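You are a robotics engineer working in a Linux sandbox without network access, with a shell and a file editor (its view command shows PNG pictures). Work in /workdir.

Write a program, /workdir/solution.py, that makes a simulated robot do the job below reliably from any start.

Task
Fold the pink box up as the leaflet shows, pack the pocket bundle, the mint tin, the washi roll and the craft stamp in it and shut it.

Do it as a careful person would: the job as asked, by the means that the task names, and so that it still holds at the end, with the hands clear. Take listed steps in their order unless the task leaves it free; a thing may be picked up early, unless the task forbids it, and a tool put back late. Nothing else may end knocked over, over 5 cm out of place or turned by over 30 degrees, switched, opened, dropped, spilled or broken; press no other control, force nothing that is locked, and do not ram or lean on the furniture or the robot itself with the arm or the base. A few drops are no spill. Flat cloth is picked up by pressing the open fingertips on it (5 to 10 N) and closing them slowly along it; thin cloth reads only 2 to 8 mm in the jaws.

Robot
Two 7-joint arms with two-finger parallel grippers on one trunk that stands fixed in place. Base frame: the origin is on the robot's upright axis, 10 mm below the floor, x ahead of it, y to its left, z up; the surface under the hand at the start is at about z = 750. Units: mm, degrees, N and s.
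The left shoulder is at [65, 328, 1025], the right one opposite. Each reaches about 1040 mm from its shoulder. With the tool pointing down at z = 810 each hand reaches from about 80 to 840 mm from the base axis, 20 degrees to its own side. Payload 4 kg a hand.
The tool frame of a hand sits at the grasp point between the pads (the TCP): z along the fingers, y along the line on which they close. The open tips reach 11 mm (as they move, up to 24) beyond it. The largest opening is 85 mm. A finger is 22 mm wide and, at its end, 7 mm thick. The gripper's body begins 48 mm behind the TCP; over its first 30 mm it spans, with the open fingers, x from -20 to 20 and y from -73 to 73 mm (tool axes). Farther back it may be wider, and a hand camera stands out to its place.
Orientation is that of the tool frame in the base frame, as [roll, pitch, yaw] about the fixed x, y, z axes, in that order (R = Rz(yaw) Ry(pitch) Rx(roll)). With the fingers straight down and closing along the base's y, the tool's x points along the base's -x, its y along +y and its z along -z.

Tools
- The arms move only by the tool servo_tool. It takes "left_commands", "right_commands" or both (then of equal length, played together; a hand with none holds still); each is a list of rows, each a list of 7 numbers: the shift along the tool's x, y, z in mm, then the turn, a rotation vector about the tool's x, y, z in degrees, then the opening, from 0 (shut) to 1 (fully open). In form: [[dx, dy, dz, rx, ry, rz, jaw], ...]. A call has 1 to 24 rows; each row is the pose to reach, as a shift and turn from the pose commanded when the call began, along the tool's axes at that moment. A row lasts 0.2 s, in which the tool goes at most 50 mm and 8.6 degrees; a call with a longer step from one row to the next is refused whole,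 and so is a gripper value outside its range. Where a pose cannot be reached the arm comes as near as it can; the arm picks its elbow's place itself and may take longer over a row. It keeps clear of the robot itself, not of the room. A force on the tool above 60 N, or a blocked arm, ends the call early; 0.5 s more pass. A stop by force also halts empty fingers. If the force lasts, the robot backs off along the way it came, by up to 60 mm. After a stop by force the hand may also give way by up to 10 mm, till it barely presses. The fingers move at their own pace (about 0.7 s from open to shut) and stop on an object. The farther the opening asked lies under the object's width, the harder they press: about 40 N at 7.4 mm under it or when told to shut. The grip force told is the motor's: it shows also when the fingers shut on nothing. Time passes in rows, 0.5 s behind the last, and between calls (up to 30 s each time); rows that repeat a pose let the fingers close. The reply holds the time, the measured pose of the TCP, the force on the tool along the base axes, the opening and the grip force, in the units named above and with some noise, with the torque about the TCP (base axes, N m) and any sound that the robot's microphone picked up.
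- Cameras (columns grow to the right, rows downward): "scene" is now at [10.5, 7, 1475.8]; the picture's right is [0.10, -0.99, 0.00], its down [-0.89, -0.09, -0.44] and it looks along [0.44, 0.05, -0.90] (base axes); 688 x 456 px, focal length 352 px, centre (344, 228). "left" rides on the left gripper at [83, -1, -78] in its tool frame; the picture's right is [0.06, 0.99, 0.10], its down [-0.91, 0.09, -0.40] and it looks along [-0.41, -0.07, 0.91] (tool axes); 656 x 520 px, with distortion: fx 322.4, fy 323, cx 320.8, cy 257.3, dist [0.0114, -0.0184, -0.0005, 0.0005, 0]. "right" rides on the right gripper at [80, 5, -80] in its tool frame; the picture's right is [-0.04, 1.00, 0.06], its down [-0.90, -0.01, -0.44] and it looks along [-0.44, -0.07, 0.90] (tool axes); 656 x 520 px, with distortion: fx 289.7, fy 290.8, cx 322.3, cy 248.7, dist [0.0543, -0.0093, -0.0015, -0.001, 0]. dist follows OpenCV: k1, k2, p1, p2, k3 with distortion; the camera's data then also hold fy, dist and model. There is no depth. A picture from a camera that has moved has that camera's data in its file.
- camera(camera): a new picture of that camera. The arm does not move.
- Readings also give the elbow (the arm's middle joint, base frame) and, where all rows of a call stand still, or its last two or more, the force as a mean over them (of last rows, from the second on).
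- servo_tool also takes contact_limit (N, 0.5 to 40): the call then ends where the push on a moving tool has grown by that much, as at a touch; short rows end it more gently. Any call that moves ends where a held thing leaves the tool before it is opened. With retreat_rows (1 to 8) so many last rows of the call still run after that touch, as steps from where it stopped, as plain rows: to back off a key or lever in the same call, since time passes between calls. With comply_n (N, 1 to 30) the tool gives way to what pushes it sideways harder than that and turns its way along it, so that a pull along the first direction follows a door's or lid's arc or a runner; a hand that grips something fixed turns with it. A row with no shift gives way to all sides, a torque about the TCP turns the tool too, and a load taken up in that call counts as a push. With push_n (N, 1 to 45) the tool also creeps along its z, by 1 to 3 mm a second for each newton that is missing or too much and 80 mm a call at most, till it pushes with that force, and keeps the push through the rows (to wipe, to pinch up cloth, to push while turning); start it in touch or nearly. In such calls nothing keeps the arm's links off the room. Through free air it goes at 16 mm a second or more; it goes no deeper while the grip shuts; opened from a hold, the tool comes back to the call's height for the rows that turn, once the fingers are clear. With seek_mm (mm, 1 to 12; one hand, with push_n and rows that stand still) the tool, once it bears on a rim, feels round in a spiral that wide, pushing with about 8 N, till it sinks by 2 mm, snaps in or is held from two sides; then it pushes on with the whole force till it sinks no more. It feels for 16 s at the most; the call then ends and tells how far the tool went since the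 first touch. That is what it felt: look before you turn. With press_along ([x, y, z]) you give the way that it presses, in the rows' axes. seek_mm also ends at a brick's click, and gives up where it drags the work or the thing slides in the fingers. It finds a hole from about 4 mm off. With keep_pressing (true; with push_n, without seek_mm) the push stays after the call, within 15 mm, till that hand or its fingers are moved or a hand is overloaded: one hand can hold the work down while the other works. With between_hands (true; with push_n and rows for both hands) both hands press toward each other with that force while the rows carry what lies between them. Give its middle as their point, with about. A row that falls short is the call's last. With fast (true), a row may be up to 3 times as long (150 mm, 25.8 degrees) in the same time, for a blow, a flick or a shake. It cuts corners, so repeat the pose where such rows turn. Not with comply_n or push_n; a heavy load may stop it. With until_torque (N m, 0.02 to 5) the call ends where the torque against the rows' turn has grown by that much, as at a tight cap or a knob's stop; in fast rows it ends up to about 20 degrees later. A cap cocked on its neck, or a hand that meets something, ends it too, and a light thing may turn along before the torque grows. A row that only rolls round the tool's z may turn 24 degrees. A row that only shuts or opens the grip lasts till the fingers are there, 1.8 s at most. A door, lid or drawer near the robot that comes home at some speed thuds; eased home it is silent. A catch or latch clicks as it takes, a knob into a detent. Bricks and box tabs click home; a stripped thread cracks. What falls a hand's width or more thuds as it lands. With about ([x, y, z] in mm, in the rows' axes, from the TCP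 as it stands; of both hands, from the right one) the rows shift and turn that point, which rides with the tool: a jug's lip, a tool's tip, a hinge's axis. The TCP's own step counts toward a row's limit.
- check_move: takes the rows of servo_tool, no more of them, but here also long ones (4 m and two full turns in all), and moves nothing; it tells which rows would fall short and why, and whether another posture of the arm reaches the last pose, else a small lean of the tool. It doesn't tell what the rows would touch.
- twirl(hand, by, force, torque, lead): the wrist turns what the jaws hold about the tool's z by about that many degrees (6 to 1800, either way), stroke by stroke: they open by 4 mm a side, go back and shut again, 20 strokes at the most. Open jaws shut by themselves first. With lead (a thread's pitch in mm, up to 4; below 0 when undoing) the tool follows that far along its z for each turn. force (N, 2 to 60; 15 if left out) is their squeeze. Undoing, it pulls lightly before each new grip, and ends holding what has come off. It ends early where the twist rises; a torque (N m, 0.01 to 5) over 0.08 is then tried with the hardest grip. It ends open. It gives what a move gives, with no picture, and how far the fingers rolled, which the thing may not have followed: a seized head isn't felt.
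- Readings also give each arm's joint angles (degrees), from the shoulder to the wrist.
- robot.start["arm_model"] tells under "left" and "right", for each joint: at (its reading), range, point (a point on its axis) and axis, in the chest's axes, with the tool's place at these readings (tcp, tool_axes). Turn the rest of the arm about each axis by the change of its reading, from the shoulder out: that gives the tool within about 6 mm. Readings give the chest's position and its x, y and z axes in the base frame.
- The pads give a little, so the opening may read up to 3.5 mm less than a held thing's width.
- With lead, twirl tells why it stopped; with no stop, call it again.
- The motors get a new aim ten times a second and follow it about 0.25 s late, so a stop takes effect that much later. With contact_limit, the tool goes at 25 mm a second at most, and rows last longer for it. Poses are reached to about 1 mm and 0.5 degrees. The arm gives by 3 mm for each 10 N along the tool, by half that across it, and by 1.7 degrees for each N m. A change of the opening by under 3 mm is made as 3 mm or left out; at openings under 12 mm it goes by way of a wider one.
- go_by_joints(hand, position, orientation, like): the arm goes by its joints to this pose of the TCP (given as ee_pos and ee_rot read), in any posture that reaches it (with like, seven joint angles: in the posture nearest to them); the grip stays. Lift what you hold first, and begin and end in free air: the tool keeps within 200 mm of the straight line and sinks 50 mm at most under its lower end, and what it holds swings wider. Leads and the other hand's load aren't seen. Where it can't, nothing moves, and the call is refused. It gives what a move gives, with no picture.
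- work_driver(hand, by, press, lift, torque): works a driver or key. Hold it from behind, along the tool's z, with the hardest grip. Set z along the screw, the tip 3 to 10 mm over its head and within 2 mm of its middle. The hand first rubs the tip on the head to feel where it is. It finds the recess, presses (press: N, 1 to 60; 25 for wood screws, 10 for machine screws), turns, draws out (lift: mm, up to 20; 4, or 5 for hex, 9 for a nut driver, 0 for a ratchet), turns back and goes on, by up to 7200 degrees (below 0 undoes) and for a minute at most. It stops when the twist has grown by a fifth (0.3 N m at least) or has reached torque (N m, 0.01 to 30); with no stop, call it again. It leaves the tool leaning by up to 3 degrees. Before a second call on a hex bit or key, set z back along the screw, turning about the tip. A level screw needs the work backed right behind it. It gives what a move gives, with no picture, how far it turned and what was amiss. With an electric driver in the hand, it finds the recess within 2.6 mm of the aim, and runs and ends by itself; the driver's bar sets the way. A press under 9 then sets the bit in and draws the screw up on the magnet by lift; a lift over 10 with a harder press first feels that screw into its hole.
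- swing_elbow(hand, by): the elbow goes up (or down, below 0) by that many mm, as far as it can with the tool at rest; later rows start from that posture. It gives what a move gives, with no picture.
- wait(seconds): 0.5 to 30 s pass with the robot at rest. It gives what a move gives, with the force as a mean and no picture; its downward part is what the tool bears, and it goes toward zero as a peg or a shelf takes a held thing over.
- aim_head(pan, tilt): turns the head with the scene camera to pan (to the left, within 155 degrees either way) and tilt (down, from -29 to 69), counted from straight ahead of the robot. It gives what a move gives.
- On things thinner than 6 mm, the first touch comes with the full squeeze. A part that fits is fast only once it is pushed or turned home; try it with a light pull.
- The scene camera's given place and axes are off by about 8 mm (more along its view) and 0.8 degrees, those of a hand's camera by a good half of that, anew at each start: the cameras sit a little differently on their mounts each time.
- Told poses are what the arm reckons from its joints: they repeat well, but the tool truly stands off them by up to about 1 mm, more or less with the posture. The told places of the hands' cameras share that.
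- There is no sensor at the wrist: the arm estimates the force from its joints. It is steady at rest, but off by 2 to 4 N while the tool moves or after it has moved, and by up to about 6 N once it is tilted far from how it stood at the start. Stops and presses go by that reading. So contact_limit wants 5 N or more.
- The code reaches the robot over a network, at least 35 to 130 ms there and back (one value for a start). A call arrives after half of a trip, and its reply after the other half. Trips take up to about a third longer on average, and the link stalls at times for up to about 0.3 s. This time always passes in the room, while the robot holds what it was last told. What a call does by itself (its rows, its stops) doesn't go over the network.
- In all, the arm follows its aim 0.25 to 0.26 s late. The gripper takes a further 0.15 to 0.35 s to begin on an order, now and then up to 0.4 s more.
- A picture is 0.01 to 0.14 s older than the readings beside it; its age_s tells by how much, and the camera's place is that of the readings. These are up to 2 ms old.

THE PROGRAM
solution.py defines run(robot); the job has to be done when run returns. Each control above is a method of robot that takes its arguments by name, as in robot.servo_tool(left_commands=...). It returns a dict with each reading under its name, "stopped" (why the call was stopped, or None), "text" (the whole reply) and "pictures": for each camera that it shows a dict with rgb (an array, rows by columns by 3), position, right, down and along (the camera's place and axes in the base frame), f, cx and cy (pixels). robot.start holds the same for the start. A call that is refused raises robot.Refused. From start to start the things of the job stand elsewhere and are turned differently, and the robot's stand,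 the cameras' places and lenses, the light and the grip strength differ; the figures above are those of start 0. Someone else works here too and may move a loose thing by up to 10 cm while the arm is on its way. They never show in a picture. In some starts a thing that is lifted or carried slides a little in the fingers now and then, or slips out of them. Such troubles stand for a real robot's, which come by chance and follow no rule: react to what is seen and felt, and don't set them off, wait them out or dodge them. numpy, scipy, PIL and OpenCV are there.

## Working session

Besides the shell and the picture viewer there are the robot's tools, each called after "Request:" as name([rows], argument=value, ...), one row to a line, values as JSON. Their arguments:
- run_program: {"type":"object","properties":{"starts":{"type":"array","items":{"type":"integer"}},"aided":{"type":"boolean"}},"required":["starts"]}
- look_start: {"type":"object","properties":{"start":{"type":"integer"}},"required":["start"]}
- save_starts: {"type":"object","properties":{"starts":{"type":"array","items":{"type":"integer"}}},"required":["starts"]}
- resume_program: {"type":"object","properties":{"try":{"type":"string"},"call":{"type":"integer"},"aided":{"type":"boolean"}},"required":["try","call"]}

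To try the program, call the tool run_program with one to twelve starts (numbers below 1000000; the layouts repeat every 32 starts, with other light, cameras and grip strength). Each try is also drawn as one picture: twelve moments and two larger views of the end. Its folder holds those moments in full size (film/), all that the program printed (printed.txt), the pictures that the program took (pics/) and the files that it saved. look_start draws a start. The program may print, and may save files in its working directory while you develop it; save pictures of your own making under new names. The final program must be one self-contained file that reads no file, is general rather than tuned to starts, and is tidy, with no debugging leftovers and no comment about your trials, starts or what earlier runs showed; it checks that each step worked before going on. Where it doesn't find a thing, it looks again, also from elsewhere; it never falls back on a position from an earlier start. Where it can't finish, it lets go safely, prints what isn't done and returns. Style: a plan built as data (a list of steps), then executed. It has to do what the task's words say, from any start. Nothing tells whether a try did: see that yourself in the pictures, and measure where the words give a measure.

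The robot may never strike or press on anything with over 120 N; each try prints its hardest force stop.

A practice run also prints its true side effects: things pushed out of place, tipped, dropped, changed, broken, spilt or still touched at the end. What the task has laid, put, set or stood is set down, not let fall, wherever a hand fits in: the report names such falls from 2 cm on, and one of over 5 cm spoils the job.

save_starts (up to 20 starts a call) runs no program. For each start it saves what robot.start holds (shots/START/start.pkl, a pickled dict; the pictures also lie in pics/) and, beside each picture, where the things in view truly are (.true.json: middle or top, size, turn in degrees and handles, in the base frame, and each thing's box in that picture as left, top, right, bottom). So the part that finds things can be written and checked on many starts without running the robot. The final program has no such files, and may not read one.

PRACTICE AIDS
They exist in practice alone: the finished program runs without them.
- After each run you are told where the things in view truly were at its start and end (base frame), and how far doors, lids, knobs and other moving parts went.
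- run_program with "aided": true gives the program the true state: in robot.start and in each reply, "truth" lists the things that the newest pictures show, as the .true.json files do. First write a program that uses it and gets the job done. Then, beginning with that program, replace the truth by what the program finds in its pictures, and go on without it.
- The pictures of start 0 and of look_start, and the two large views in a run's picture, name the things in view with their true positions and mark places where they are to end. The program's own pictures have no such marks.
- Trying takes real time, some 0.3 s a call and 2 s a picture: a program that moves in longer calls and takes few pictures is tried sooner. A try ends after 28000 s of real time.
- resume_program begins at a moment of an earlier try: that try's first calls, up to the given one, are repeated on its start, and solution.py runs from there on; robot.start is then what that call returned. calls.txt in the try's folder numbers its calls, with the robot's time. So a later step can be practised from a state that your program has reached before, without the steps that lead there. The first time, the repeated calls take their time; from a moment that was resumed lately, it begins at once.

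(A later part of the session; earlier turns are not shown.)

```bash
cd /workdir && cat src/1_model.py src/2_arms.py
```

```text
"""Folds the pink mailer box as its leaflet shows, packs the four things in it and shuts it.

One hand pins the card to the table while a fingertip of the other creases a panel past its
spring-back. A hinged model of the box is fitted to the pictures before and after every stroke.

Box frame: origin on the table under the middle of the box's floor, +Y toward the front wall
(the robot's left), +X away from the robot, Z up. Units: mm, degrees, N and s.
"""
from collections import namedtuple
from contextlib import suppress
from functools import lru_cache
from itertools import combinations, product

import cv2
import numpy as np
from scipy.optimize import least_squares
from scipy.spatial.transform import Rotation


class Failed(Exception):
    """A move or a check didn't go as it should."""


# ---------------------------------------------------------------- geometry

X, Y, Z = np.eye(3)


def vec(*values):
    return np.array(values, float)


def sin(degrees):
    return np.sin(np.radians(degrees))


def cos(degrees):
    return np.cos(np.radians(degrees))


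def norm(v):
    return np.linalg.norm(v, axis=-1)


def unit(v):
    return v / np.maximum(norm(v), 1e-9)[..., None]


def turn(rotation_vector):
    return cv2.Rodrigues(np.radians(rotation_vector))[0]


def yaw_of(direction):
    return np.degrees(np.arctan2(direction[1], direction[0]))


def turn_between(a, b):
    """The rotation vector from axes a to axes b, along a."""
    return np.degrees(Rotation.from_matrix(a.T @ b).as_rotvec())


def span(first, last, step):
    return np.linspace(first, last, int(np.ceil(abs(last - first) / step)) + 1)


def down(yaw=0, lean_x=0, lean_y=0):
    """Axes of a hand that points down, yawed, with its body leaning toward +X and +Y."""
    return turn(vec(-lean_y, lean_x, 0)) @ turn(yaw * Z) @ np.diag([1., -1., -1.])


# ---------------------------------------------------------------- the box

CARD = 3.0
RIM = 52.0                    # height of the folded box
SIDES = {'near': -1, 'far': 1}
Panel = namedtuple('Panel', 'parent hinge out length outline')


def cut_out_blank():
    """The panels as they lie flat. Each outline begins and ends on the panel's hinge."""
    def mirrored(*half):
        return list(half) + [(-x, y) for x, y in reversed(half)]

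    table = {
        'floor': (None, (0, 0), (0, 1), 76.5, mirrored((81.5, -76.6), (81.5, 76.5))),
        'front wall': ('floor', (0, 76.5), (0, 1), 49.1, mirrored((81.5, 76.5), (81.5, 125.6))),
        'wall top': ('front wall', (0, 125.6), (0, 1), 6.8, mirrored((78, 125.6), (78, 132.4))),
        'inner wall': ('wall top', (0, 132.4), (0, 1), 47, mirrored((78, 132.4), (76.2, 178.8))),
        'back wall': ('floor', (0, -76.6), (0, -1), 49.1, mirrored((81.5, -76.6), (81.5, -125.7))),
        'lid': ('back wall', (0, -125.7), (0, -1), 143.3, mirrored((77.2, -125.7), (77.2, -269))),
        'flap': ('lid', (0, -269), (0, -1), 41, mirrored((72, -269), (61, -310))),
    }
    for side, s in SIDES.items():
        def on_side(*points):
            return [(s * x, y) for x, y in points]

        table[side + ' side'] = ('floor', (s * 81.5, 0), (s, 0), 49,
                                 on_side((81.5, -73.3), (130.5, -73.3), (130.5, 73.3), (81.5, 73.3)))
        table[side + ' front ear'] = (side + ' side', (s * 106, 73.3), (0, 1), 58.7,
                                      on_side((84, 73.3), (84, 132.6), (118.5, 132.6), (128.6, 112), (128.6, 73.3)))
        table[side + ' back ear'] = (side + ' side', (s * 106, -73.3), (0, -1), 55.7,
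                                     on_side((84, -73.3), (84, -129.7), (118.7, -129.7), (128.6, -110), (128.6, -73.3)))
        table[side + ' wing'] = ('lid', (s * 77.2, -200), (s, 0), 41,
                                 on_side((77.2, -131), (91, -136.5), (101.5, -146.5), (110, -160), (118.2, -180),
                                         (118.2, -248), (77.2, -263)))
    return {name: Panel(parent, vec(*hinge, CARD / 2), vec(*out, 0), length, np.array(outline, float))
            for name, (parent, hinge, out, length, outline) in table.items()}


PANELS = cut_out_blank()


class Box:
    """Where the box lies and how far each of its panels is folded."""

    def __init__(self, origin=(0, 0, 0), yaw=0.0, angles=None):
        self.origin = vec(*origin)
        self.yaw = yaw
        self.angles = {**dict.fromkeys(PANELS, 0.0), **(angles or {})}

    @property
    def axes(self):
        return turn(self.yaw * Z)

    def to_base(self, points):
        return self.origin + np.asarray(points, float) @ self.axes.T

    def from_base(self, points):
        return (np.asarray(points, float) - self.origin) @ self.axes

    def folded(self, angles):
        return Box(self.origin, self.yaw, {**self.angles, **angles})

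    def frames(self):
        """For each panel, the axes and the shift that take the flat blank's points to the base frame."""
        frames = {}
        for name, panel in PANELS.items():
            axes, shift = frames[panel.parent] if panel.parent else (self.axes, self.origin)
            fold = turn(vec(panel.out[1], -panel.out[0], 0) * self.angles[name])
            frames[name] = axes @ fold, shift + axes @ (panel.hinge - fold @ panel.hinge)
        return frames


# ---------------------------------------------------------------- the arms

HANDS = {'left': 1, 'right': -1}
OTHER = {'left': 'right', 'right': 'left'}
WIDEST = 85.0
FINGER = 11.0                 # half the width of a fingertip
HAND_LENGTH = 310.0           # from the wrist to the shut fingertips
ELBOW_UP = [0, 20, 0, 90, 0, 70, 0]

# A waypoint in the box frame: the middle between the fingertips, the hand's axes, the opening,
# the force to bear there, the longest row on the way and the least number of rows.
Way = namedtuple('Way', 'tip axes gap force stride rows', defaults=(None, None, None, (0, 0, 0), None, 1))


def tip_reach(gap):
    """How far the fingertips stand beyond the TCP at this opening."""
    return np.sqrt(57.5 ** 2 - (np.clip(gap, 0, WIDEST) / 2 - 5.7) ** 2) - 33.2


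class Arms:
    """Moves the fingertips along waypoints, and bears forces through the give of the arms."""

    def __init__(self, robot, box):
        self.robot = robot
        self.box = box
        self.reading = robot.start
        self.model = robot.start['arm_model']
        self.aim = {hand: (*self.pose(hand), min(self.gap(hand), WIDEST)) for hand in HANDS}
        self.shoulders = {hand: self.joints(hand)[0][1] for hand in HANDS}
        self.carrying = None          # the waypoint at which a held thing was picked up

    def pose(self, hand):
        axes = Rotation.from_euler('xyz', self.reading[hand + '_ee_rot'], degrees=True).as_matrix()
        return vec(*self.reading[hand + '_ee_pos']), axes

    def gap(self, hand):
        return self.reading[hand + '_finger_gap']

    def grips(self, hand):
        return self.gap(hand) > self.aim[hand][2] + 1.5

    def tip(self, hand):
        tcp, axes = self.pose(hand)
        return self.box.from_base(tcp + axes[:, 2] * tip_reach(self.gap(hand)))

    def force(self, hand):
        return vec(*self.reading[hand + '_force']) @ self.box.axes

    def joints(self, hand):
        """A point on each joint's axis and that axis, in the base frame."""
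        model = self.model[hand]
        axes, shift = np.array(self.reading['chest axes']).T, vec(*self.reading['chest position'])
        points, directions = [], []
        for point, axis, at, now in zip(model['point'], model['axis'], model['at'],
                                        self.reading[hand + '_joint angles']):
            point, axis = vec(*point), unit(vec(*axis))
            points.append(axes @ point + shift)
            directions.append(axes @ axis)
            bend = turn(axis * (now - at))
            shift, axes = shift + axes @ (point - bend @ point), axes @ bend
        return np.array(points), np.array(directions)

    def give(self, hand):
        """The matrix of how far the fingertips yield to a force (mm/N, base axes)."""
        points, directions = self.joints(hand)
        tcp, axes = self.pose(hand)
        along = axes[:, 2]
        jacobian = np.cross(directions, tcp + 24 * along - points).T / 1000
        in_joints = jacobian @ np.diag([1.1] * 4 + [1.5] * 3) @ jacobian.T
        return in_joints + 0.15 * np.eye(3) + 0.16 * np.outer(along, along)

    def stretch(self, hand, tip, axes):
        """The way from the shoulder to the wrist, in the box frame, with the hand at this pose."""
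        return tip - HAND_LENGTH * axes[:, 2] - self.box.from_base(self.shoulders[hand])

    def within_reach(self, hand, tip, axes):
        """These axes, leant about the fingertips where the arm would be stretched or folded too far."""
        for _ in range(3):
            arm = self.stretch(hand, tip, axes)
            excess = norm(arm) - np.clip(norm(arm), 260, 722)
            axes = turn(np.degrees(np.cross(axes[:, 2], unit(arm)) * excess / HAND_LENGTH)) @ axes
        return axes

    def rows(self, hand, ways, stride=45):
        give, frame = self.give(hand), self.box.axes
        tcp, axes, gap = self.aim[hand]
        rows = []
        for way in ways:
            way = way if isinstance(way, Way) else Way(way)
            next_tcp, next_axes = tcp, axes if way.axes is None else frame @ way.axes
            gap = gap if way.gap is None else way.gap
            if way.tip is not None:
                next_axes = frame @ self.within_reach(hand, way.tip, frame.T @ next_axes)
                next_tcp = self.box.to_base(way.tip) - next_axes[:, 2] * tip_reach(gap) + give @ frame @ way.force
            swing = turn_between(axes, next_axes)
            if norm(swing) > 90 and (axes @ turn(swing / 2))[0, 0] < -0.7:
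                swing -= 360 * unit(swing)        # the wrist can't take the camera round behind
            count = int(np.ceil(max(way.rows, norm(next_tcp - tcp) / (way.stride or stride), norm(swing) / 8)))
            rows += [(tcp + (next_tcp - tcp) * k / count, axes @ turn(swing * k / count), gap)
                     for k in range(1, count + 1)]
            tcp, axes = next_tcp, next_axes
        return rows

    def play(self, rows, **options):
        """Plays rows for one hand or both. Tells whether they ended early at a touch."""
        while any(rows.values()):
            count = min(24, max(map(len, rows.values())))
            commands = {}
            for hand, own in rows.items():
                tcp, axes, _ = self.aim[hand]
                part = (own + (own[-1:] or [self.aim[hand]]) * count)[:count]
                commands[hand + '_commands'] = [
                    vec(*(p - tcp) @ axes, *turn_between(axes, a), gap / WIDEST).tolist() for p, a, gap in part]
                self.aim[hand] = part[-1]
            self.reading = self.robot.servo_tool(**commands, **options)
            text, stopped = self.reading['text'], self.reading['stopped']
            if stopped and 'held thing left' in text and not self.carrying:
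                # Card that slides between the jaws is no loss: both hands go on from that row.
                count = int(text.split('stopped in row ')[1].split()[0].strip(':')) - 1
                rows = {hand: rows.get(hand) or [self.aim[hand]] * (count + 1) for hand in HANDS}
                self.resync()
            elif stopped:
                self.resync()
                if 'contact_limit' in options and 'held thing left' not in text:
                    return True
                raise Failed(f'a move was stopped ({stopped})')
            elif 'short' in text:
                self.resync(rows)
                raise Failed('an arm fell short of its aim')
            rows = {hand: own[count:] for hand, own in rows.items()}
        return False

    def resync(self, hands=HANDS):
        for hand in hands:
            self.aim[hand] = *self.pose(hand), self.aim[hand][2]

    def go(self, hand, *ways, stride=45, **options):
        return self.play({hand: self.rows(hand, ways, stride)}, **options)

    def go_both(self, left, right):
        self.play({'left': self.rows('left', left), 'right': self.rows('right', right)})

    def way_up(self, hand, height):
        """Takes the load off the hand, then rises straight to this height."""
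        tip = self.tip(hand)
        return [Way(tip, stride=8), Way(vec(tip[0], tip[1], max(height, tip[2])))]

    def rise(self, hand, height=90):
        self.go(hand, *self.way_up(hand, height))

    def hop(self, hand, tip, axes=down(), height=90, gap=0):
        """Up, across at this height, and down to the place."""
        height = max(height, tip[2])
        self.go(hand, *self.way_up(hand, height), Way((tip[0], tip[1], height), axes, gap), Way(tip, stride=30))

    def press(self, hand, force, seconds):
        """Bears a force on what is under the fingertips, and follows as that gives way."""
        for _ in range(seconds):
            self.go(hand, Way(self.tip(hand), force=force, rows=3))

    def wait(self, seconds):
        self.reading = self.robot.wait(seconds=seconds)

    def unwind(self, hand, place):
        """Brings the arm to its elbow-up posture near a place, with the fingers down and the camera ahead."""
        for offset in product((0, 50), (0, -40, 40), (0, -50, 50)):
            with suppress(self.robot.Refused):
                self.reading = self.robot.go_by_joints(hand=hand, position=list(place + offset),
                                                       orientation=[180, 0, 0], like=ELBOW_UP)
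                return self.resync([hand])
        raise Failed('an arm finds no way to its posture')
```

```bash
cd /workdir && sed -n 1,230p src/3_view.py; cat src/5_job.py
```

```text
# ---------------------------------------------------------------- pictures

MOUNT_SLACK = {'scene': (8, 8, 12, 0.8, 0.8, 0.8), **dict.fromkeys(HANDS, (4, 4, 6, 0.5, 0.5, 0.5))}


def blur(image, sigma):
    return cv2.GaussianBlur(image.astype(np.float32), (0, 0), sigma)


def robot_balls(arms, camera):
    """Centres and radii of balls that cover what this camera may see of the robot."""
    balls = []
    for hand in HANDS:
        tcp, axes = arms.pose(hand)
        gap = arms.gap(hand)
        parts = [(0, side * out, up, radius) for side in (-1, 1) for out, up, radius in (
            (gap / 2 + 3, 8, 17), (gap / 2 + 8, 28, 20), (gap / 2 + 18, 50, 24), (gap / 4 + 30, 72, 28),
            (45, 92, 30), (10, 85, 30))] + [(0, 0, 125, 47)]
        if hand != camera:
            parts += [(83, 0, 104, 38), (55, 0, 200, 58)] + [(0, 0, up, 54) for up in (170, 215, 260)]
            joints = arms.joints(hand)[0]
            for a, b in ((1, 3), (3, 5)):
                balls += [(*centre, 68) for centre in np.linspace(joints[a], joints[b], 8)]
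        balls += [(*(tcp + axes @ (x, y, tip_reach(gap) - up)), radius) for x, y, up, radius in parts]
    return np.array(balls)


class View:
    """A picture with its camera. The mount is the camera's error: a shift and a turn in its own axes."""

    def __init__(self, camera, picture, balls, mount):
        self.camera = camera
        self.picture = picture
        self.balls = balls
        self.colour = np.log(blur(picture['rgb'], 0.7) + 8)
        self.pink = self.colour @ np.float32([0.5, -1.5, 1])
        self.red = self.colour[..., 0] - self.colour[..., 1]
        self.remount(mount)

    def remount(self, mount):
        told = np.array([self.picture[axis] for axis in ('right', 'down', 'along')], float).T
        self.position = vec(*self.picture['position']) + told @ mount[:3]
        self.axes = told @ turn(mount[3:])

    def project(self, points):
        lens = self.picture
        local = (points - self.position) @ self.axes
        x, y = (local[..., k] / np.maximum(local[..., 2], 1) for k in (0, 1))
        k1, k2, p1, p2, k3 = lens.get('dist', np.zeros(5))
        r2 = np.minimum(x * x + y * y, 3)
        radial = 1 + r2 * (k1 + r2 * (k2 + r2 * k3))
        u = x * radial + 2 * p1 * x * y + p2 * (r2 + 2 * x * x)
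        v = y * radial + 2 * p2 * x * y + p1 * (r2 + 2 * y * y)
        return np.stack([u * lens['f'] + lens['cx'], v * lens.get('fy', lens['f']) + lens['cy']], -1)

    @staticmethod
    def sample(image, pixels):
        return cv2.remap(image, pixels.astype(np.float32), None, cv2.INTER_LINEAR, borderMode=cv2.BORDER_REPLICATE)

    def sees(self, points):
        """Which points lie in the picture and not behind the robot."""
        pixels = self.project(points)
        seen = ((pixels > 5) & (pixels < np.array(self.pink.shape[::-1]) - 6)).all(-1)
        rays, depth = unit(points - self.position), norm(points - self.position)
        for *centre, radius in self.balls:
            to_ball = centre - self.position
            along = rays @ to_ball
            seen &= (to_ball @ to_ball - along ** 2 > radius ** 2) | (along < 0) | (along > depth + radius)
        return seen

    def on_level(self, points, height):
        """Where the rays through these points meet a level plane."""
        rays = points - self.position
        return self.position + rays * ((height - self.position[2]) / np.minimum(rays[..., 2], -1))[..., None]


class Map:
    """A view redrawn from straight above, on a level square. Rows run along x, columns along y."""

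    def __init__(self, view, centre, radius, step):
        self.view, self.step = view, step
        ticks = np.arange(-radius, radius + step / 2, step)
        self.points = centre + ticks[:, None, None] * X + ticks[None, :, None] * Y
        pixels = view.project(self.points)
        self.colour = view.sample(view.colour, pixels)
        self.pink = view.sample(view.pink, pixels)
        self.seen = view.sees(self.points)

    def covered_by(self, box):
        mask = np.zeros(self.pink.shape, np.uint8)
        for name, (axes, shift) in box.frames().items():
            corners = np.insert(PANELS[name].outline, 2, CARD, 1) @ axes.T + shift
            cells = (self.view.on_level(corners, self.points[0, 0, 2]) - self.points[0, 0]) / self.step
            cv2.fillPoly(mask, [np.int32(np.round(cells[:, 1::-1]))], 1)
        return mask > 0

    def grown(self, mask, by):
        return cv2.distanceTransform(np.uint8(~mask), cv2.DIST_L2, 5) <= by / self.step


# ---------------------------------------------------------------- seeing the box

def within(outline, points):
    """Which points lie inside a convex outline."""
    edges = np.roll(outline, -1, 0) - outline
    offsets = points[:, None, :2] - outline
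    sides = edges[:, 0] * offsets[..., 1] - edges[:, 1] * offsets[..., 0]
    return (sides >= 0).all(1) | (sides <= 0).all(1)


def mark_rims(spacing=6):
    """Points along the rims of all panels: panel, place, outward direction, and whether the rim is a cut."""
    marks = []
    for index, panel in enumerate(PANELS.values()):
        joined = [other for name, other in PANELS.items()
                  if name == panel.parent or PANELS.get(other.parent) is panel]
        for a, b in zip(panel.outline, np.roll(panel.outline, -1, 0)):
            out = unit(vec(b[1] - a[1], a[0] - b[0]))
            out *= np.sign(out @ (a - panel.outline.mean(0)))
            for point in np.linspace(a, b, max(3, int(norm(b - a) / spacing) + 1))[1:-1]:
                if point[1] > 175 and 24 < abs(point[0]) < 66:
                    continue          # the inner wall's tabs
                cut = not any(within(other.outline, (point + out)[None])[0] for other in joined)
                marks.append((index, (*point, CARD / 2), (*out, 0), cut))
    return [np.array(column) for column in zip(*marks)]


RIM_PANEL, RIM_POINT, RIM_OUT, RIM_CUT = mark_rims()
Matches = namedtuple('Matches', 'view panel point pixel across strength slack')


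def stacked_frames(box):
    return [np.array(part) for part in zip(*box.frames().values())]


def card_depth(frames, eye, points):
    """How far the rays from the eye through these points go before they meet card."""
    rays, depth = unit(points - eye), np.full(len(points), np.inf)
    for panel, axes, shift in zip(PANELS.values(), *frames):
        start, along = (eye - shift) @ axes, rays @ axes
        distance = (CARD / 2 - start[2]) / np.where(abs(along[:, 2]) < 1e-6, 1e-6, along[:, 2])
        hit = (distance > 0) & within(panel.outline, start + along * distance[:, None])
        depth = np.where(hit, np.minimum(depth, distance), depth)
    return depth


def match_rims(view, box, reach, chosen=slice(None)):
    """Looks for the box's rims within reach (mm) of where they should show.

    Against the table a rim is a drop in pink or red; against more card, a cut is a grey stripe.
    """
    frames = stacked_frames(box)
    panel, flat = RIM_PANEL[chosen], RIM_POINT[chosen]
    axes = frames[0][panel]
    point = np.einsum('nij,nj->ni', axes, flat) + frames[1][panel]
    out, face = np.einsum('nij,nj->ni', axes, RIM_OUT[chosen]), axes[:, :, 2]
    ray, depth = unit(point - view.position), norm(point - view.position)
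    along = np.cross(face, out)
    aside = unit(np.cross(ray, along))
    aside *= np.where((aside * out).sum(1) < 0, -1, 1)[:, None]
    pixel = view.project(point)
    across = unit(view.project(point + along) - pixel)[:, ::-1] * (1, -1)
    scale = ((view.project(point + aside) - pixel) * across).sum(1)
    across, scale = across * np.sign(scale)[:, None], np.maximum(abs(scale), 0.05)

    facing = -(ray * out).sum(1)
    stripe = CARD * np.maximum(facing, 0) * scale * RIM_CUT[chosen]
    probe = aside * ((stripe + 2.5) / scale)[:, None]
    before, inner, outer, beyond = card_depth(
        frames, view.position, np.vstack([point + k * probe for k in (0, -1, 1, 2.2)])).reshape(4, -1)
    on_card = np.isfinite(outer)
    usable = ((before > depth - 4) & np.isfinite(inner) & view.sees(point) & (abs((ray * along).sum(1)) < 0.9)
              & np.where(on_card, (stripe > 0.7) & (outer > depth + 12), np.isinf(beyond)))
    if not usable.any():
        return None
    # The drop shows at the face toward the camera, or a little way into the rim where that is in view.
    toward = -np.sign((ray * face).sum(1))
    lift = toward * np.select([on_card, facing < 0, RIM_CUT[chosen]], [0, 1.5, 0.6], -1.5)
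    pixel, flat = view.project(point + face * lift[:, None]), flat + Z * lift[:, None]
    panel, flat, pixel, across, scale, stripe, on_card = (
        part[usable] for part in (panel, flat, pixel, across, scale, stripe, on_card))

    step = np.maximum(0.5, stripe / 4)
    limit = np.minimum((reach * scale + 1) / step, 60)
    ticks = np.arange(-int(limit.max()) - 9, int(limit.max()) + 10)
    line = pixel[:, None] + (across * step[:, None])[:, None] * ticks[:, None]
    pink, red = view.sample(view.pink, line), view.sample(view.red, line)
    drop = np.hypot(*[np.minimum(np.gradient(cv2.GaussianBlur(profile, (19, 1), 3), axis=1), 0)
                      for profile in (pink, red)])
    red = cv2.GaussianBlur(red, (7, 1), 1)
    dip = np.minimum(np.roll(red, 6, 1), np.roll(red, -6, 1)) - red
    response = np.where(on_card[:, None], dip / np.clip(0.06 * stripe, 0.07, 0.22)[:, None], drop / 0.018)
    best = np.argmax(np.where(abs(ticks) <= limit[:, None], response, -np.inf), 1)
    left, peak, right = (response[np.arange(len(best)), best + k] for k in (-1, 0, 1))
    offset = ticks[best] + np.clip((right - left) / np.maximum(4 * peak - 2 * left - 2 * right, 1e-6), -1, 1)
    return Matches(view, panel, flat, pixel + across * (offset * step)[:, None], across,
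                   np.clip(peak, 0, 1), 0.5 + 0.6 * scale)


def match_all(views, box, reach, chosen=slice(None)):
    return [m for m in (match_rims(view, box, reach, chosen) for view in views) if m is not None]


def agreement(views, box, chosen=slice(None)):
    """For each rim point in view, how well (0 to 1) the pictures bear it out."""
    return np.concatenate([m.strength for m in match_all(views, box, 1, chosen)] + [[]])


def support(views, box):
    """The share of the box's rims that the pictures bear out."""
    strengths = agreement(views, box)
    return strengths.sum() / (len(strengths) + 5)


def rims_of(name):
    """Which rim points belong to a panel or to the panels that hang on it."""
    def hangs(other):
        return other is not None and (other == name or hangs(PANELS[other].parent))

    return np.array([hangs(other) for other in PANELS])[RIM_PANEL]


def scan_hinge(views, box, name, angles):
    """The box with this panel at the angle that the pictures bear out best."""
    rims = rims_of(name)
    return max((box.folded({name: angle}) for angle in angles),
               key=lambda trial: (agreement(views, trial, rims) - 0.4).sum())


def fit_box(views, box, loose=(), reaches=(10, 4, 2), mounts=None, height_slack=0.0):
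# ---------------------------------------------------------------- looking, holding and sliding

PARK = vec(380, 370, 1070)
CROSSING = 72                 # height of the fingertips that takes a held thing over the walls


class Job:
    """The robot with all that it has found out so far."""

    def __init__(self, robot):
        self.robot = robot
        self.box = Box((480, -150, 745))
        self.arms = Arms(robot, self.box)
        self.mounts = {camera: np.zeros(6) for camera in MOUNT_SLACK}
        self.views = []
        self.loose = []               # panels that may have left the table
        self.table = None
        self.spots = []               # rough places of things, from the head's camera
        self.things = {}              # things as a hand's camera last saw them
        self.unpacked = list(KINDS)
        self.lifted = set()           # only these can be in the box
        self.may_have_tumbled = False  # of the thing that is being packed
        self.vain_grips = []          # the hand's axes in the tries that didn't get hold of it
        self.pinned = None

    def view(self, camera):
        picture = self.robot.camera(camera=camera)['pictures'][camera]
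        return View(camera, picture, robot_balls(self.arms, camera), self.mounts[camera])

    def believe(self, box):
        self.box.origin, self.box.yaw, self.box.angles = box.origin, box.yaw, box.angles

    def expect(self, angles):
        """Notes about where a stroke has left these panels."""
        self.box.angles.update(angles)
        self.loose += [name for name in angles if name not in self.loose]

    def fix(self, *panels):
        """Notes that these panels are locked square."""
        self.box.angles.update(dict.fromkeys(panels, 90))
        self.loose = [name for name in self.loose if name not in panels]

    def look(self, *panels, cameras=('scene', 'left', 'right')):
        """Brings the box's place and folds up to date. The named panels may stand at any angle."""
        self.expect({name: self.box.angles[name] for name in panels})
        self.views = views = [self.view(camera) for camera in cameras]

        def settle(box):
            box = fit_box(views, box, self.loose, (12, 5))
            for name in panels:
                box = scan_hinge(views, box, name, span(-30 if 'ear' in name else 0, 126, 3))
            return fit_box(views, box, self.loose, (5, 2))

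        box = settle(self.box)
        if support(views, box) < 0.75:
            moved = settle(search_box(views[0], self.box, 160, range(-60, 61, 3)))
            if support(views, moved) > support(views, box) + 0.1:
                box = moved
        if support(views, box) < 0.55:
            raise Failed("the box isn't seen")
        self.believe(box)
        return [box.angles[name] for name in panels]

    def survey(self):
        """With both hands out of the way, looks over the box, the table and the things on it."""
        self.pinned = None
        self.arms.go_both(*[self.arms.way_up(hand, 130) + [Way(self.box.from_base(PARK * (1, side, 1)),
                                                               down(-self.box.yaw))]
                            for hand, side in HANDS.items()])
        self.look(cameras=('scene',))
        self.table = survey_table(self.views[0], self.box)
        self.spots = spot_things(self.views[0], self.box, self.table, self.unpacked)

    def park(self, hand):
        """Takes an arm out of the head's view of the table, and to a fresh posture."""
        place = PARK * (1, HANDS[hand], 1)
        for _ in range(4):            # at a joint's end a hand only gets on by a row at a time
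            with suppress(Failed):
                self.arms.go(hand, self.arms.way_up(hand, 130)[-1], self.box.from_base(place))
                break
        self.arms.unwind(hand, place)

    def stand_by(self, hand, y=None, height=110):
        """Takes a hand off the work to its own side."""
        if self.pinned and self.pinned[0] == hand:
            self.pinned = None
        y = 240 * HANDS[hand] if y is None else y
        self.arms.hop(hand, (np.clip(self.arms.tip(hand)[0], -40, 40), y, height))

    def hover(self, hand, spot, axes, gap=0):
        """Brings a hand over a spot of the box, and follows the box if it has moved meanwhile."""
        for _ in range(3):
            self.arms.hop(hand, spot, axes, CROSSING, gap)
            self.look(cameras=('scene', hand))
            if norm((self.arms.tip(hand) - spot)[:2]) < 15:
                break
        self.arms.go(hand, Way(spot, axes))

    def pin(self, hand, x, y, axes, force, pull=(0, 0)):
        """Presses the card to the table with shut fingers, already pulling against the other hand's push."""
        arms, spot = self.arms, vec(x, y, CARD)
        if self.pinned == (hand, x, y) and arms.force(hand)[2] > force / 2:
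            return
        if norm(arms.tip(OTHER[hand]) - spot) < 230 or self.pinned and self.pinned[0] != hand:
            self.stand_by(OTHER[hand], y - 210 * HANDS[hand])
        self.pinned = None
        self.hover(hand, spot + 80 * Z, axes)
        arms.go(hand, Way(spot + 7 * Z, stride=25), Way(spot, stride=4),
                Way(spot, force=-0.6 * force * Z, stride=5), Way(spot, force=(*pull, -force), stride=5))
        if abs(arms.tip(hand)[2] - CARD) > 5 or arms.force(hand)[2] < force / 2:
            raise Failed("the card isn't pinned")
        self.pinned = hand, x, y

    def check_pin(self):
        hand, x, y = self.pinned
        if norm(self.arms.tip(hand)[:2] - (x, y)) > 12:
            raise Failed('the box slid under the pinning hand')

    def let_go(self):
        """Puts back what is being carried and takes both hands off the work, as far as that goes."""
        arms, self.pinned = self.arms, None
        for hand in sorted(HANDS, key=lambda hand: arms.force(hand)[2]):
            with suppress(Failed, self.robot.Refused):
                if hand == 'left' and arms.carrying:
                    origin, arms.carrying = arms.carrying, None
                    if arms.grips(hand):
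                        arms.hop(hand, origin.tip + 20 * Z, origin.axes, 95, gap=None)
                        arms.go(hand, origin, stride=4, contact_limit=8)
                if arms.gap(hand) > 1.5:
                    arms.go(hand, Way(gap=min(WIDEST, arms.gap(hand) + 10), rows=5))
                arms.rise(hand, 130)
        for hand in HANDS:
            with suppress(Failed, self.robot.Refused):
                self.park(hand)


def park_arms(job):
    for hand in HANDS:
        job.park(hand)
    job.robot.aim_head(pan=-8, tilt=55)


def find_blank(job):
    for pan, tilt in ((-25, 50), (15, 50), (-8, 42), (-8, 55)):
        job.views = [job.view('scene')]
        box = fit_box(job.views, search_box(job.views[0], job.box, 400, range(-180, 180, 4)), height_slack=10)
        if agreement(job.views, box).sum() > 110:
            job.believe(box)
            return job.survey()
        job.robot.aim_head(pan=pan, tilt=tilt)
    raise Failed("the flat box isn't seen")


def work_place(job, side, y_work, y_front, y_best, room_near, room_far):
    """Where the box should lie, and whether it lies well enough already.

    The fingers need table beside the near panel and room before the leaflet beside the far one,
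    both at y_work; where not both fit, the given side comes first. The things stay beyond y_front.
    """
    box, table = job.box, job.table
    frame = Box(box.origin, table.yaw)
    goal = frame.from_base((450, y_best, box.origin[2]))
    things = frame.from_base(np.reshape([point for _, point in job.spots], (-1, 3)))
    leftmost = things[things[:, 1] > 0, 1].min(initial=np.inf) - 34 - y_front
    goal[1] = min(goal[1], leftmost - 5)
    edge = frame.from_base(table.edge)[0]
    behind = frame.from_base(table.behind)
    low = edge + room_near
    high = behind[abs(behind[:, 1] - goal[1] - y_work) < 90, 0].min(initial=1000) - room_far
    if high - low < 16:
        low = low if side == 'near' else max(high - 16, edge + 90)
        high = low + 16
    margin = min((high - low) / 2, 14)
    goal[0] = np.clip(goal[0], low + margin, high - margin)
    good = (low < -y_work * sin(box.yaw - table.yaw) < high and abs(goal[0]) < 30
            and leftmost > -8 and abs(goal[1]) < 25 and abs(box.yaw - table.yaw) < 5)
    return Box(frame.to_base(goal), table.yaw), good


def touch_card(job, hand, x, y):
    """Lowers the shut fingers on flat card and so learns the height of the table and of the head's camera."""
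    arms = job.arms
    arms.hop(hand, (x, y, 36))
    if not arms.go(hand, (x, y, -60), stride=3, contact_limit=7):
        raise Failed("the card isn't felt")
    for _ in range(5):
        arms.go(hand, Way((x, y, arms.tip(hand)[2]), force=-9 * Z, rows=3))
        if arms.force(hand)[2] > 4:
            higher = (arms.tip(hand)[2] - CARD) * Z
            job.box.origin += higher
            job.mounts['scene'][:3] += higher @ job.views[0].axes
            return
    raise Failed("the card isn't felt")


def slide_blank(job, side):
    """Drags the blank under a fingertip of each hand to where both can work on it."""
    arms, box = job.arms, job.box
    for _ in range(7):
        goal, good = work_place(job, side, 0, 230, -90, 150, 212)
        if good:
            return
        # The fingers slip a little on the card, so they go farther than it should.
        swing, shift = 1.15 * np.clip(goal.yaw - box.yaw, -50, 50), 1.1 * box.from_base(goal.origin)
        grips = {'left': (vec(-30, 148, CARD), down(0, -10, 18)),
                 'right': (vec(np.clip(swing, -30, 40), -170, CARD), down())}
        touch_card(job, 'right', *grips['right'][0][:2])
        arms.hop('left', grips['left'][0] + 7 * Z, grips['left'][1])
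        strokes = []
        for grip, axes in grips.values():
            force = 4 * unit(turn(swing * Z) @ grip + shift - grip) - 10 * Z
            strokes.append([Way(grip, force=-10 * Z, rows=4)] + [
                Way(turn(part * swing * Z) @ grip + part * shift, turn(part * swing * Z) @ axes, force=force)
                for part in span(0, 1, 10 / (3 * abs(swing) + norm(shift)))])
        arms.go_both(*strokes)
        job.believe(Box((*goal.origin[:2], box.origin[2]), box.yaw + swing / 1.15, box.angles))
        job.survey()
    raise Failed("the blank doesn't follow the fingers")


def calibrate_cameras(job):
    """Finds the cameras' errors from pictures of the flat blank, with the table's height known by touch."""
    arms, views, heights = job.arms, [], []
    for hand, side in HANDS.items():
        touch_card(job, hand, 0, 50 * side)
        heights.append(job.box.origin[2])
        for x, height, yaw in ((0, 90, 80), (0, 90, -80), (-50, 170, 0)):
            arms.hop(hand, (x, 50 * side, height), down(yaw * side))
            views.append(job.view(hand))
        arms.go(hand, job.box.from_base(PARK * (1, side, 1)))
    job.box.origin[2] = np.mean(heights)
    mounts = {camera: mount.copy() for camera, mount in job.mounts.items()}
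    job.look(cameras=('scene',))
    scene, = job.views
    box = max((fit_box(views[2::3], Box(job.box.origin + 20 * way, job.box.yaw), reaches=(30, 15, 5))
               for way in (X, Y, -X, -Y)), key=lambda box: support(views, box))
    box = fit_box(views, box, reaches=(12, 6, 3, 2), mounts=mounts)
    mounts['scene'][:3] += (box.origin - job.box.origin) @ scene.axes
    box = fit_box(views + [scene], box, reaches=(10, 4, 2), mounts=mounts)
    if min(support([view], box) for view in views + [scene]) < 0.7:
        raise Failed("the cameras don't agree")
    job.mounts = mounts
    job.believe(box)
    job.survey()
```

```bash
cd /workdir && cat src/6_fold.py src/8_plan.py
```

```text
# ---------------------------------------------------------------- folding

def lift_edge(job, hand, hinge, out, length, axes, force, lift, top):
    """Starts a flat panel: a fingertip pushes on its cut toward the hinge and rubs it upward."""
    arms = job.arms

    def at(reach, height=0.0):
        return hinge + out * (reach + FINGER) + height * Z

    arms.hop(hand, at(length + 6, 4), axes, 70)
    arms.go(hand, at(length + 5, -0.5), Way(at(length), force=-2 * Z), stride=4)
    felt = length
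    for _ in range(4):
        arms.go(hand, Way(at(felt), force=-force * out - 2 * Z), stride=4)
        guess, felt = felt, (arms.tip(hand) - hinge) @ out - FINGER
        if guess - felt < 1.2:
            break
    if abs(felt - length) > 7:
        raise Failed("the card's edge isn't felt")
    ways = []
    for angle in span(0, top, 150 / length):
        along, normal = out * cos(angle) + Z * sin(angle), Z * cos(angle) - out * sin(angle)
        ways.append(Way(at(felt - length) + length * along, force=lift * min(1, angle / 14) * normal - force * along))
    arms.go(hand, *ways)
    arms.go(hand, at(length * cos(top) + 3, length * sin(top) + 5), at(length + 6, length * sin(top)), stride=12)


def fold_over(job, hand, hinge, out, length, axes, now, top, hold):
    """Pushes a started panel from outside over to the top angle, and lets it spring back."""
    arms = job.arms

    def at(angle):
        if angle <= 90:
            reach, height = length * cos(angle), max(1.5, length * sin(angle) - 13)
        else:
            reach, height = (length - 13) * cos(angle), 1.5 + (length - 13) * sin(angle) - 1.5 * cos(angle)
        return hinge + out * (reach + 1.5 * sin(angle) + FINGER) + height * Z

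    first = np.clip(now - 25, 15, 60)
    arms.hop(hand, at(first) + 7 * out + 0.5 * Z, axes, 70)
    arms.go(hand, *[Way(at(angle), force=-4 * out) for angle in span(first, 90, 7.5)],
            *[Way(at(angle), force=5.6 * (Z * cos(angle) - out * sin(angle))) for angle in span(90, top, 10)[1:]])
    arms.wait(hold)
    arms.go(hand, *[at(angle) for angle in span(top, 55, 20)])


Crease = namedtuple('Crease', 'least first hold force lift')
CREASES = {
    'side': Crease(84, 148, 10, 19, 4.5),
    'wing': Crease(91, 162, 4, 18, 4.7),
    'flap': Crease(64, 124, 2, 17, 5.3),      # stays springy: its rub keeps the lid shut
}


def crease(job, name, hand, y=0, lean=0):
    """Folds a side, a wing or the flap till it rests at its angle."""
    panel, want = PANELS[name], CREASES[name.split()[-1]]
    hinge, out = panel.hinge * (1, 1, 0) + y * Y, panel.out
    axes = down(90 * out[1], 0, lean)
    top = None
    for attempt in range(7):
        job.arms.hop(hand, hinge + 25 * out + 90 * Z, axes)
        angle, = job.look(name)
        job.check_pin()
        if angle >= want.least:
            return
        if angle < 16:
            lift_edge(job, hand, hinge, out, panel.length, axes, want.force + min(attempt, 2) * 2, want.lift, 48)
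            job.expect({name: 25})
        else:
            top = want.first if top is None else min(176, top + min(15, (want.least + 4 - angle) / 0.65))
            fold_over(job, hand, hinge, out, panel.length, axes, angle, top, want.hold)
            job.expect({name: 0.58 * top, **{ear: -15 for ear, p in PANELS.items() if p.parent == name}})
    raise Failed(f"the {name} doesn't stay up")


def fold_side(job, side):
    sign = SIDES[side]
    holder = 'left' if side == 'far' else 'right'
    job.pin(holder, -25 * sign, 35 * sign, down(0, -5 * sign, 20 * sign), 34, (8 * sign, 0))
    crease(job, side + ' side', OTHER[holder], -5 * sign)


def fold_ear(job, side, end):
    """Swings an ear in round its upright hinge, far enough to rest square.

    The hand leans away from the hinge, so that it pushes low on the ear and leaves the side standing.
    """
    arms, name = job.arms, f'{side} {end} ear'
    sx, sy = SIDES[side], 1 if end == 'front' else -1
    hand = 'left' if end == 'front' else 'right'
    job.pin(OTHER[hand], 0, -40 * sy, down(0, 0, -20 * sy), 32)

    def along(angle):
        return vec(-sx * sin(angle), sy * cos(angle), 0)

    def at(angle, force=3.0):
        radius = np.interp(angle, (-45, -15, 0, 45, 90, 125, 146), (66, 52, 48, 41, 37, 42, 50))
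        outside = along(angle - 90)
        nose = vec(81.5 * sx, 73.5 * sy, 8) + radius * along(angle) + (1.5 + FINGER * abs(cos(angle - 35))) * outside
        return Way(nose + 8 * along(35), force=-force * outside)

    axes = down(35 * sx * sy, *(31 * along(35) + 4 * along(-55))[:2])
    for top in (162, 169, 175, None):
        arms.hop(hand, (40 * sx - 20, 120 * sy, 90))
        angle, = job.look(name)
        job.check_pin()
        if angle > 85:
            return
        if top:
            first = np.clip(angle - 33, -50, 35)
            arms.hop(hand, at(first).tip, axes, 75)
            arms.go(hand, *map(at, span(first, top, 10)))
            arms.wait(3)
            arms.go(hand, *[at(angle, 0) for angle in span(top, 65, 20)])
            job.expect({name: 90})
    raise Failed(f"the {name} doesn't stay in")


def raise_front_wall(job):
    """Starts the inner wall, stands the front wall up by pushing on it, and creases the wall's top."""
    arms, axes = job.arms, down(-90)
    job.pin('right', 0, -45, down(0, 0, -22), 36, (0, 5))
    for attempt in range(4):
        arms.hop('left', (12, 190, 110), axes)
        started, = job.look('inner wall')
        job.check_pin()
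        if started > 11:
            break
        lift_edge(job, 'left', vec(12, 128.6, 0), Y, 50.8, axes, 17 + attempt * 2, 4.5, 54)
    else:
        raise Failed("the inner wall doesn't come off the table")

    def at(angle):
        radius = np.interp(angle, (0, 10, 30, 60), (101, 97, 87, 84))
        leaning = down(-90, 0, np.interp(angle, (0, 20, 50, 90), (0, 20, 20, 0)))
        corner = vec(12, 76.5 + radius * cos(angle) + 1.5 * sin(angle), 1 + radius * sin(angle))
        return Way(corner - FINGER * leaning[:, 0], leaning, force=-np.interp(angle, (0, 40), (4, 2)) * Y)

    arms.hop('left', (12, 196, 2), axes)
    arms.go('left', at(0)._replace(stride=4), *map(at, [*range(3, 20, 3), 22, 26, *range(30, 91, 5)]))
    arms.go('left', *[Way((0, y + FINGER, z), force=(0, -inward, -downward), rows=4) for y, z, inward, downward in (
        (70, 72, 5, 2), (65, 63, 7, 6), (62, 57, 5, 14), (61, 52, 4, 25))], stride=3)
    arms.press('left', (0, -5, -36), 5)
    arms.go('left', (0, 73, 57), (0, 77, 70), (0, 86, 90), stride=6)
    arms.hop('left', (0, 170, 120), axes)
    job.expect({'front wall': 54, 'wall top': 45, 'inner wall': 27})
    if job.look('front wall', 'wall top')[0] < 35:
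        raise Failed("the front wall doesn't stay up")


def roll_wall_over(job):
    """The left jaws roll the inner wall down over the ears and hold it, and the right hand presses its tabs home."""
    arms = job.arms
    job.pin('right', 0, -45, down(0, 0, -22), 36)

    def inner_finger_at(y, z, gap, lean, rows=4):
        axes = down(0, 0, lean)
        return Way(vec(42, y, z) - axes[:, 1] * gap / 2, axes, gap, rows=rows)

    first = inner_finger_at(128, 63, 43, 50)
    arms.hop('left', first.tip, first.axes, 125, first.gap)
    arms.go('left', *[inner_finger_at(y, z, 43, lean, 2) for y, z, lean in (
        (108, 65, 50), (95, 72, 50), (76, 76, 50), (52.5, 76, 50), (45, 67.5, 35), (39.5, 56, 18), (38, 43, 0))],
        stride=6)
    for pose in ((41, 35, 39, 0), (45, 27, 35.5, -4), (49, 20, 32, -8), (54, 15, 28, -8), (59, 13, 24, -8),
                 (64, 13, 19.5, -8), (68.3, 13, 15.5, -8), (70, 13, 9, -2.5)):
        arms.go('left', inner_finger_at(*pose))
        if arms.force('left')[2] > 30 or arms.gap('left') > 46:
            raise Failed('the inner wall jams')
    job.pinned = None
    arms.hop('right', (-52, 73, 64), down(-90, -15, -8))
    arms.go('right', Way((-52, 73, 54), force=-20 * Z), stride=3)
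    arms.press('right', -36 * Z, 3)
    arms.wait(8)
    arms.go('left', inner_finger_at(60, 15, 28, 0))
    job.stand_by('right', -130)
    arms.go('left', inner_finger_at(44, 18, 60, 0))
    arms.hop('left', (0, 140, 110), down(-90))
    job.expect({'front wall': 90, 'wall top': 85, 'inner wall': 95, 'near front ear': 90, 'far front ear': 90})
    if job.look('front wall')[0] < 82:
        raise Failed("the tabs haven't caught")
    job.fix('front wall', 'wall top', 'inner wall', 'near front ear', 'far front ear', 'near side', 'far side')


def slide_tray(job, side):
    """Takes the front wall between the left fingers and draws the lid into both hands' reach."""
    arms, box = job.arms, job.box
    for _ in range(5):
        job.survey()
        goal, good = work_place(job, side, -200, 120, 20, 138, 200)
        if good:
            return
        grip = vec(0, 73, 27)
        job.hover('left', grip + 70 * Z, down(), 30)
        arms.go('left', Way(grip, stride=25), Way(grip, gap=8.5, rows=6))
        arms.go('left', Way(box.from_base(goal.to_base(grip)), down(goal.yaw - box.yaw), rows=4), stride=10)
        arms.go('left', Way(gap=30, rows=4))
        job.believe(Box(goal.origin, goal.yaw, box.angles))
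    raise Failed("the box doesn't follow the fingers")


def fold_wing(job, side):
    sign = SIDES[side]
    holder = 'left' if side == 'far' else 'right'
    job.pin(holder, -27 * sign, -205 + 25 * sign, down(0, -4 - 4 * sign, 23 * sign), 26, (7 * sign, 0))
    crease(job, side + ' wing', OTHER[holder], -5, 10 if side == 'near' else 0)


def fold_flap(job):
    job.pin('left', 0, -175, down(0, 0, 25), 26, (0, -7))
    crease(job, 'flap', 'right')


LID_LOOKOUT = (-20, -300, 170)


def on_lid(x, along, inward, wall, lid):
    """The point so far along the lid and inside it, with the back wall and the lid folded by these angles."""
    slope = wall + lid
    return PANELS['back wall'].hinge + vec(x, -49.1 * cos(wall) - along * cos(slope) + inward * sin(slope),
                                           49.1 * sin(wall) + along * sin(slope) + inward * cos(slope))


def behind_lid(wall, lid, force=1.2, backing=1):
    """A right fingertip against the lid's outside. As the lid comes over, the other one stands behind the wall."""
    slope = wall + lid
    yaw, lean, gap, along = (np.interp(slope, (30, 70, 100, 125, 145, 180), values) for values in (
        (-90, -90, 0, 0, 0, 0), (48, 43, 43, 43, 43, 8), (0, 0, 0, 76, 76, 76), (108, 108, 95, 72, 70.4, 77.4)))
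    axes = down(yaw, 0, -lean)
    normal = vec(0, sin(slope), cos(slope))
    finger = on_lid(0, along, -1.5 - abs(normal @ axes) @ (FINGER, 3.5, 0), wall, lid)
    return Way(finger + axes[:, 1] * (gap / 2 + 3.5), axes, gap, force * normal + backing * min(1, lid / 40) * Y)


def raise_back_wall(job):
    """Lifts the lid by a wing, then pushes it from below till the back wall is creased."""
    arms = job.arms
    job.pin('left', 0, 15, down(90, 0, 18), 22)
    sign = -1 if job.box.origin[0] > 450 else 1

    def at_wing(wall, x=77, gap=0, rows=1):
        return Way(on_lid(sign * x, 58, 20, wall, 0), down(-90, 0, wall - 42), gap, rows=rows)

    for _ in range(5):
        arms.hop('right', LID_LOOKOUT)
        wall, = job.look('back wall')
        job.check_pin()
        if wall > 36:
            return
        if wall < 14:
            arms.go('right', Way(on_lid(sign * 85, 110, 70, wall, 0), down(-90, 0, wall - 42), 50),
                    at_wing(wall, 85, 50, 4), at_wing(wall, 81, 20, 3), at_wing(wall, rows=6))
            arms.go('right', *map(at_wing, span(wall, 52, 4)))
            arms.wait(3)
            arms.go('right', *map(at_wing, span(52, 22, 7)), at_wing(22, 82, 50, 5),
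                    Way(on_lid(sign * 82, 70, 70, 22, 0), stride=20))
            job.expect({'back wall': 21})
        else:
            arms.go('right', Way((0, -295, 50), down(-90, 0, -45)), behind_lid(14, 0, 0)._replace(stride=15))
            arms.go('right', *[behind_lid(angle, 0) for angle in span(14, 90, 5)],
                    *[behind_lid(90, angle) for angle in (5, 10, 15)])
            arms.wait(8)
            arms.go('right', *[behind_lid(angle, 0, 0) for angle in span(90, 30, 8)], (0, -290, 90))
            job.expect({'back wall': 43})
            job.box.angles['lid'] = 3
    raise Failed("the back wall doesn't stay up")


def swing_lid_in(job):
    """The right hand swings the lid over while the left stops the box and then guides the flap inside."""
    arms, axes = job.arms, down(90, 0, 17)
    corner = FINGER * axes[:, 0]

    def on_flap(lid, flap):
        return Way(on_lid(0, 144.8 + 19 * cos(flap), 19 * sin(flap), 90, lid) + corner, force=-4 * Y)

    job.pinned = None
    arms.hop('right', LID_LOOKOUT, height=210)
    arms.hop('left', vec(0, 90, 100) + corner, axes)
    job.look('back wall', 'lid')
    arms.go('left', vec(0, 90, 100) + corner, vec(0, 90, 42) + corner, Way(vec(0, 78, 42) + corner, stride=5))
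    arms.go('right', Way((0, -295, 60), down(-90, 0, -45)), behind_lid(22, 0, 0)._replace(stride=20))
    arms.go('right', *[behind_lid(angle, 0) for angle in span(22, 90, 5)],
            *[behind_lid(90, angle, 2) for angle in span(0, 58, 2.5)])
    job.expect({'back wall': 52, 'lid': 45})
    arms.go('left', (0, 102, 42), (0, 102, 110))
    for flap in (114, 120, 126):
        arms.go_both([on_flap(58, 58), on_flap(58, flap)._replace(stride=4)], [behind_lid(90, 58, 3, 2)])
        angles = span(58, 78, 2)
        arms.go_both([on_flap(angle, flap) for angle in angles], [behind_lid(90, angle, 3, 3) for angle in angles])
        if arms.force('right')[2] < 12:
            arms.go('left', (0, 105, 66), (0, 105, 85))
            arms.go('right', *[behind_lid(90, angle, 5) for angle in span(78, 88, 2)])
            return
        arms.go_both([on_flap(58, flap)._replace(rows=6)], [behind_lid(90, angle) for angle in span(78, 58, 4)])
    raise Failed("the flap doesn't go in")


def lid_print(job):
    return Map(job.view('right'), job.box.to_base((0, -5, RIM)), 52, 1).pink


def shut_lid(job):
    """Holds the lid flush with the front wall till its creases have set, and sees that its print stays put."""
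    arms, flush = job.arms, vec(0, 68, RIM)
    swing_lid_in(job)
    for attempt in range(3):
        arms.hop('left', flush + 16 * Z, down(90, 0, 4), 85)
        arms.go('left', Way(flush, force=-14 * Z), stride=3)
        if arms.tip('left')[2] > RIM + 4:
            raise Failed("the lid doesn't go down")
        if attempt == 0:
            arms.go('right', behind_lid(90, 78, 0, -8))
        arms.hop('right', (-50, -150, 115))
        arms.wait(30 if attempt else 15)
        held = lid_print(job)
        arms.go('left', Way(flush + 8 * Z, stride=2), (0, 150, 120))
        arms.wait(10)
        likeness = cv2.matchTemplate(lid_print(job), held[12:-12, 12:-12], cv2.TM_CCOEFF_NORMED)
        if likeness[10:15, 10:15].max() > likeness.max() - 0.05:
            views = [job.view(camera) for camera in MOUNT_SLACK]
            if support(views, fit_box(views, job.box.folded({'back wall': 88, 'lid': 92, 'flap': 88}))) > 0.85:
                return
            break
    raise Failed("the lid doesn't stay shut")


# ---------------------------------------------------------------- the plan

PLAN = [
    ('clear the view', park_arms),
    ('find the flat box', find_blank),
    ('lay it square', slide_blank, 'near'),
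    ('check the cameras', calibrate_cameras),
    ('fold the near side up', fold_side, 'near'),
    ('make room behind', slide_blank, 'far'),
    ('fold the far side up', fold_side, 'far'),
    *[(f'fold the {side} {end} ear in', fold_ear, side, end) for end in ('back', 'front') for side in ('far', 'near')],
    ('raise the front wall', raise_front_wall),
    ('roll it over till its tabs catch', roll_wall_over),
    ('draw the lid into reach', slide_tray, 'near'),
    ('fold the near wing up', fold_wing, 'near'),
    ('make room behind the lid', slide_tray, 'far'),
    ('fold the far wing up', fold_wing, 'far'),
    ('fold the flap up', fold_flap),
    ('raise the back wall', raise_back_wall),
    ('look for the things', Job.survey),
    *[(f'pack the {name}', pack, name) for name in KINDS],
    ('shut the lid', shut_lid),
]
TRIES = 5


def carry_out(job, plan):
    for index, (title, action, *details) in enumerate(plan):
        for _ in range(TRIES):
            try:
                action(job, *details)
                print('done:', title)
                break
            except (Failed, job.robot.Refused) as trouble:
                print(f'{title}: {trouble}')
                job.let_go()
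        else:
            print('NOT DONE:', '; '.join(step[0] for step in plan[index:]))
            return


def run(robot):
    carry_out(Job(robot), PLAN)
```

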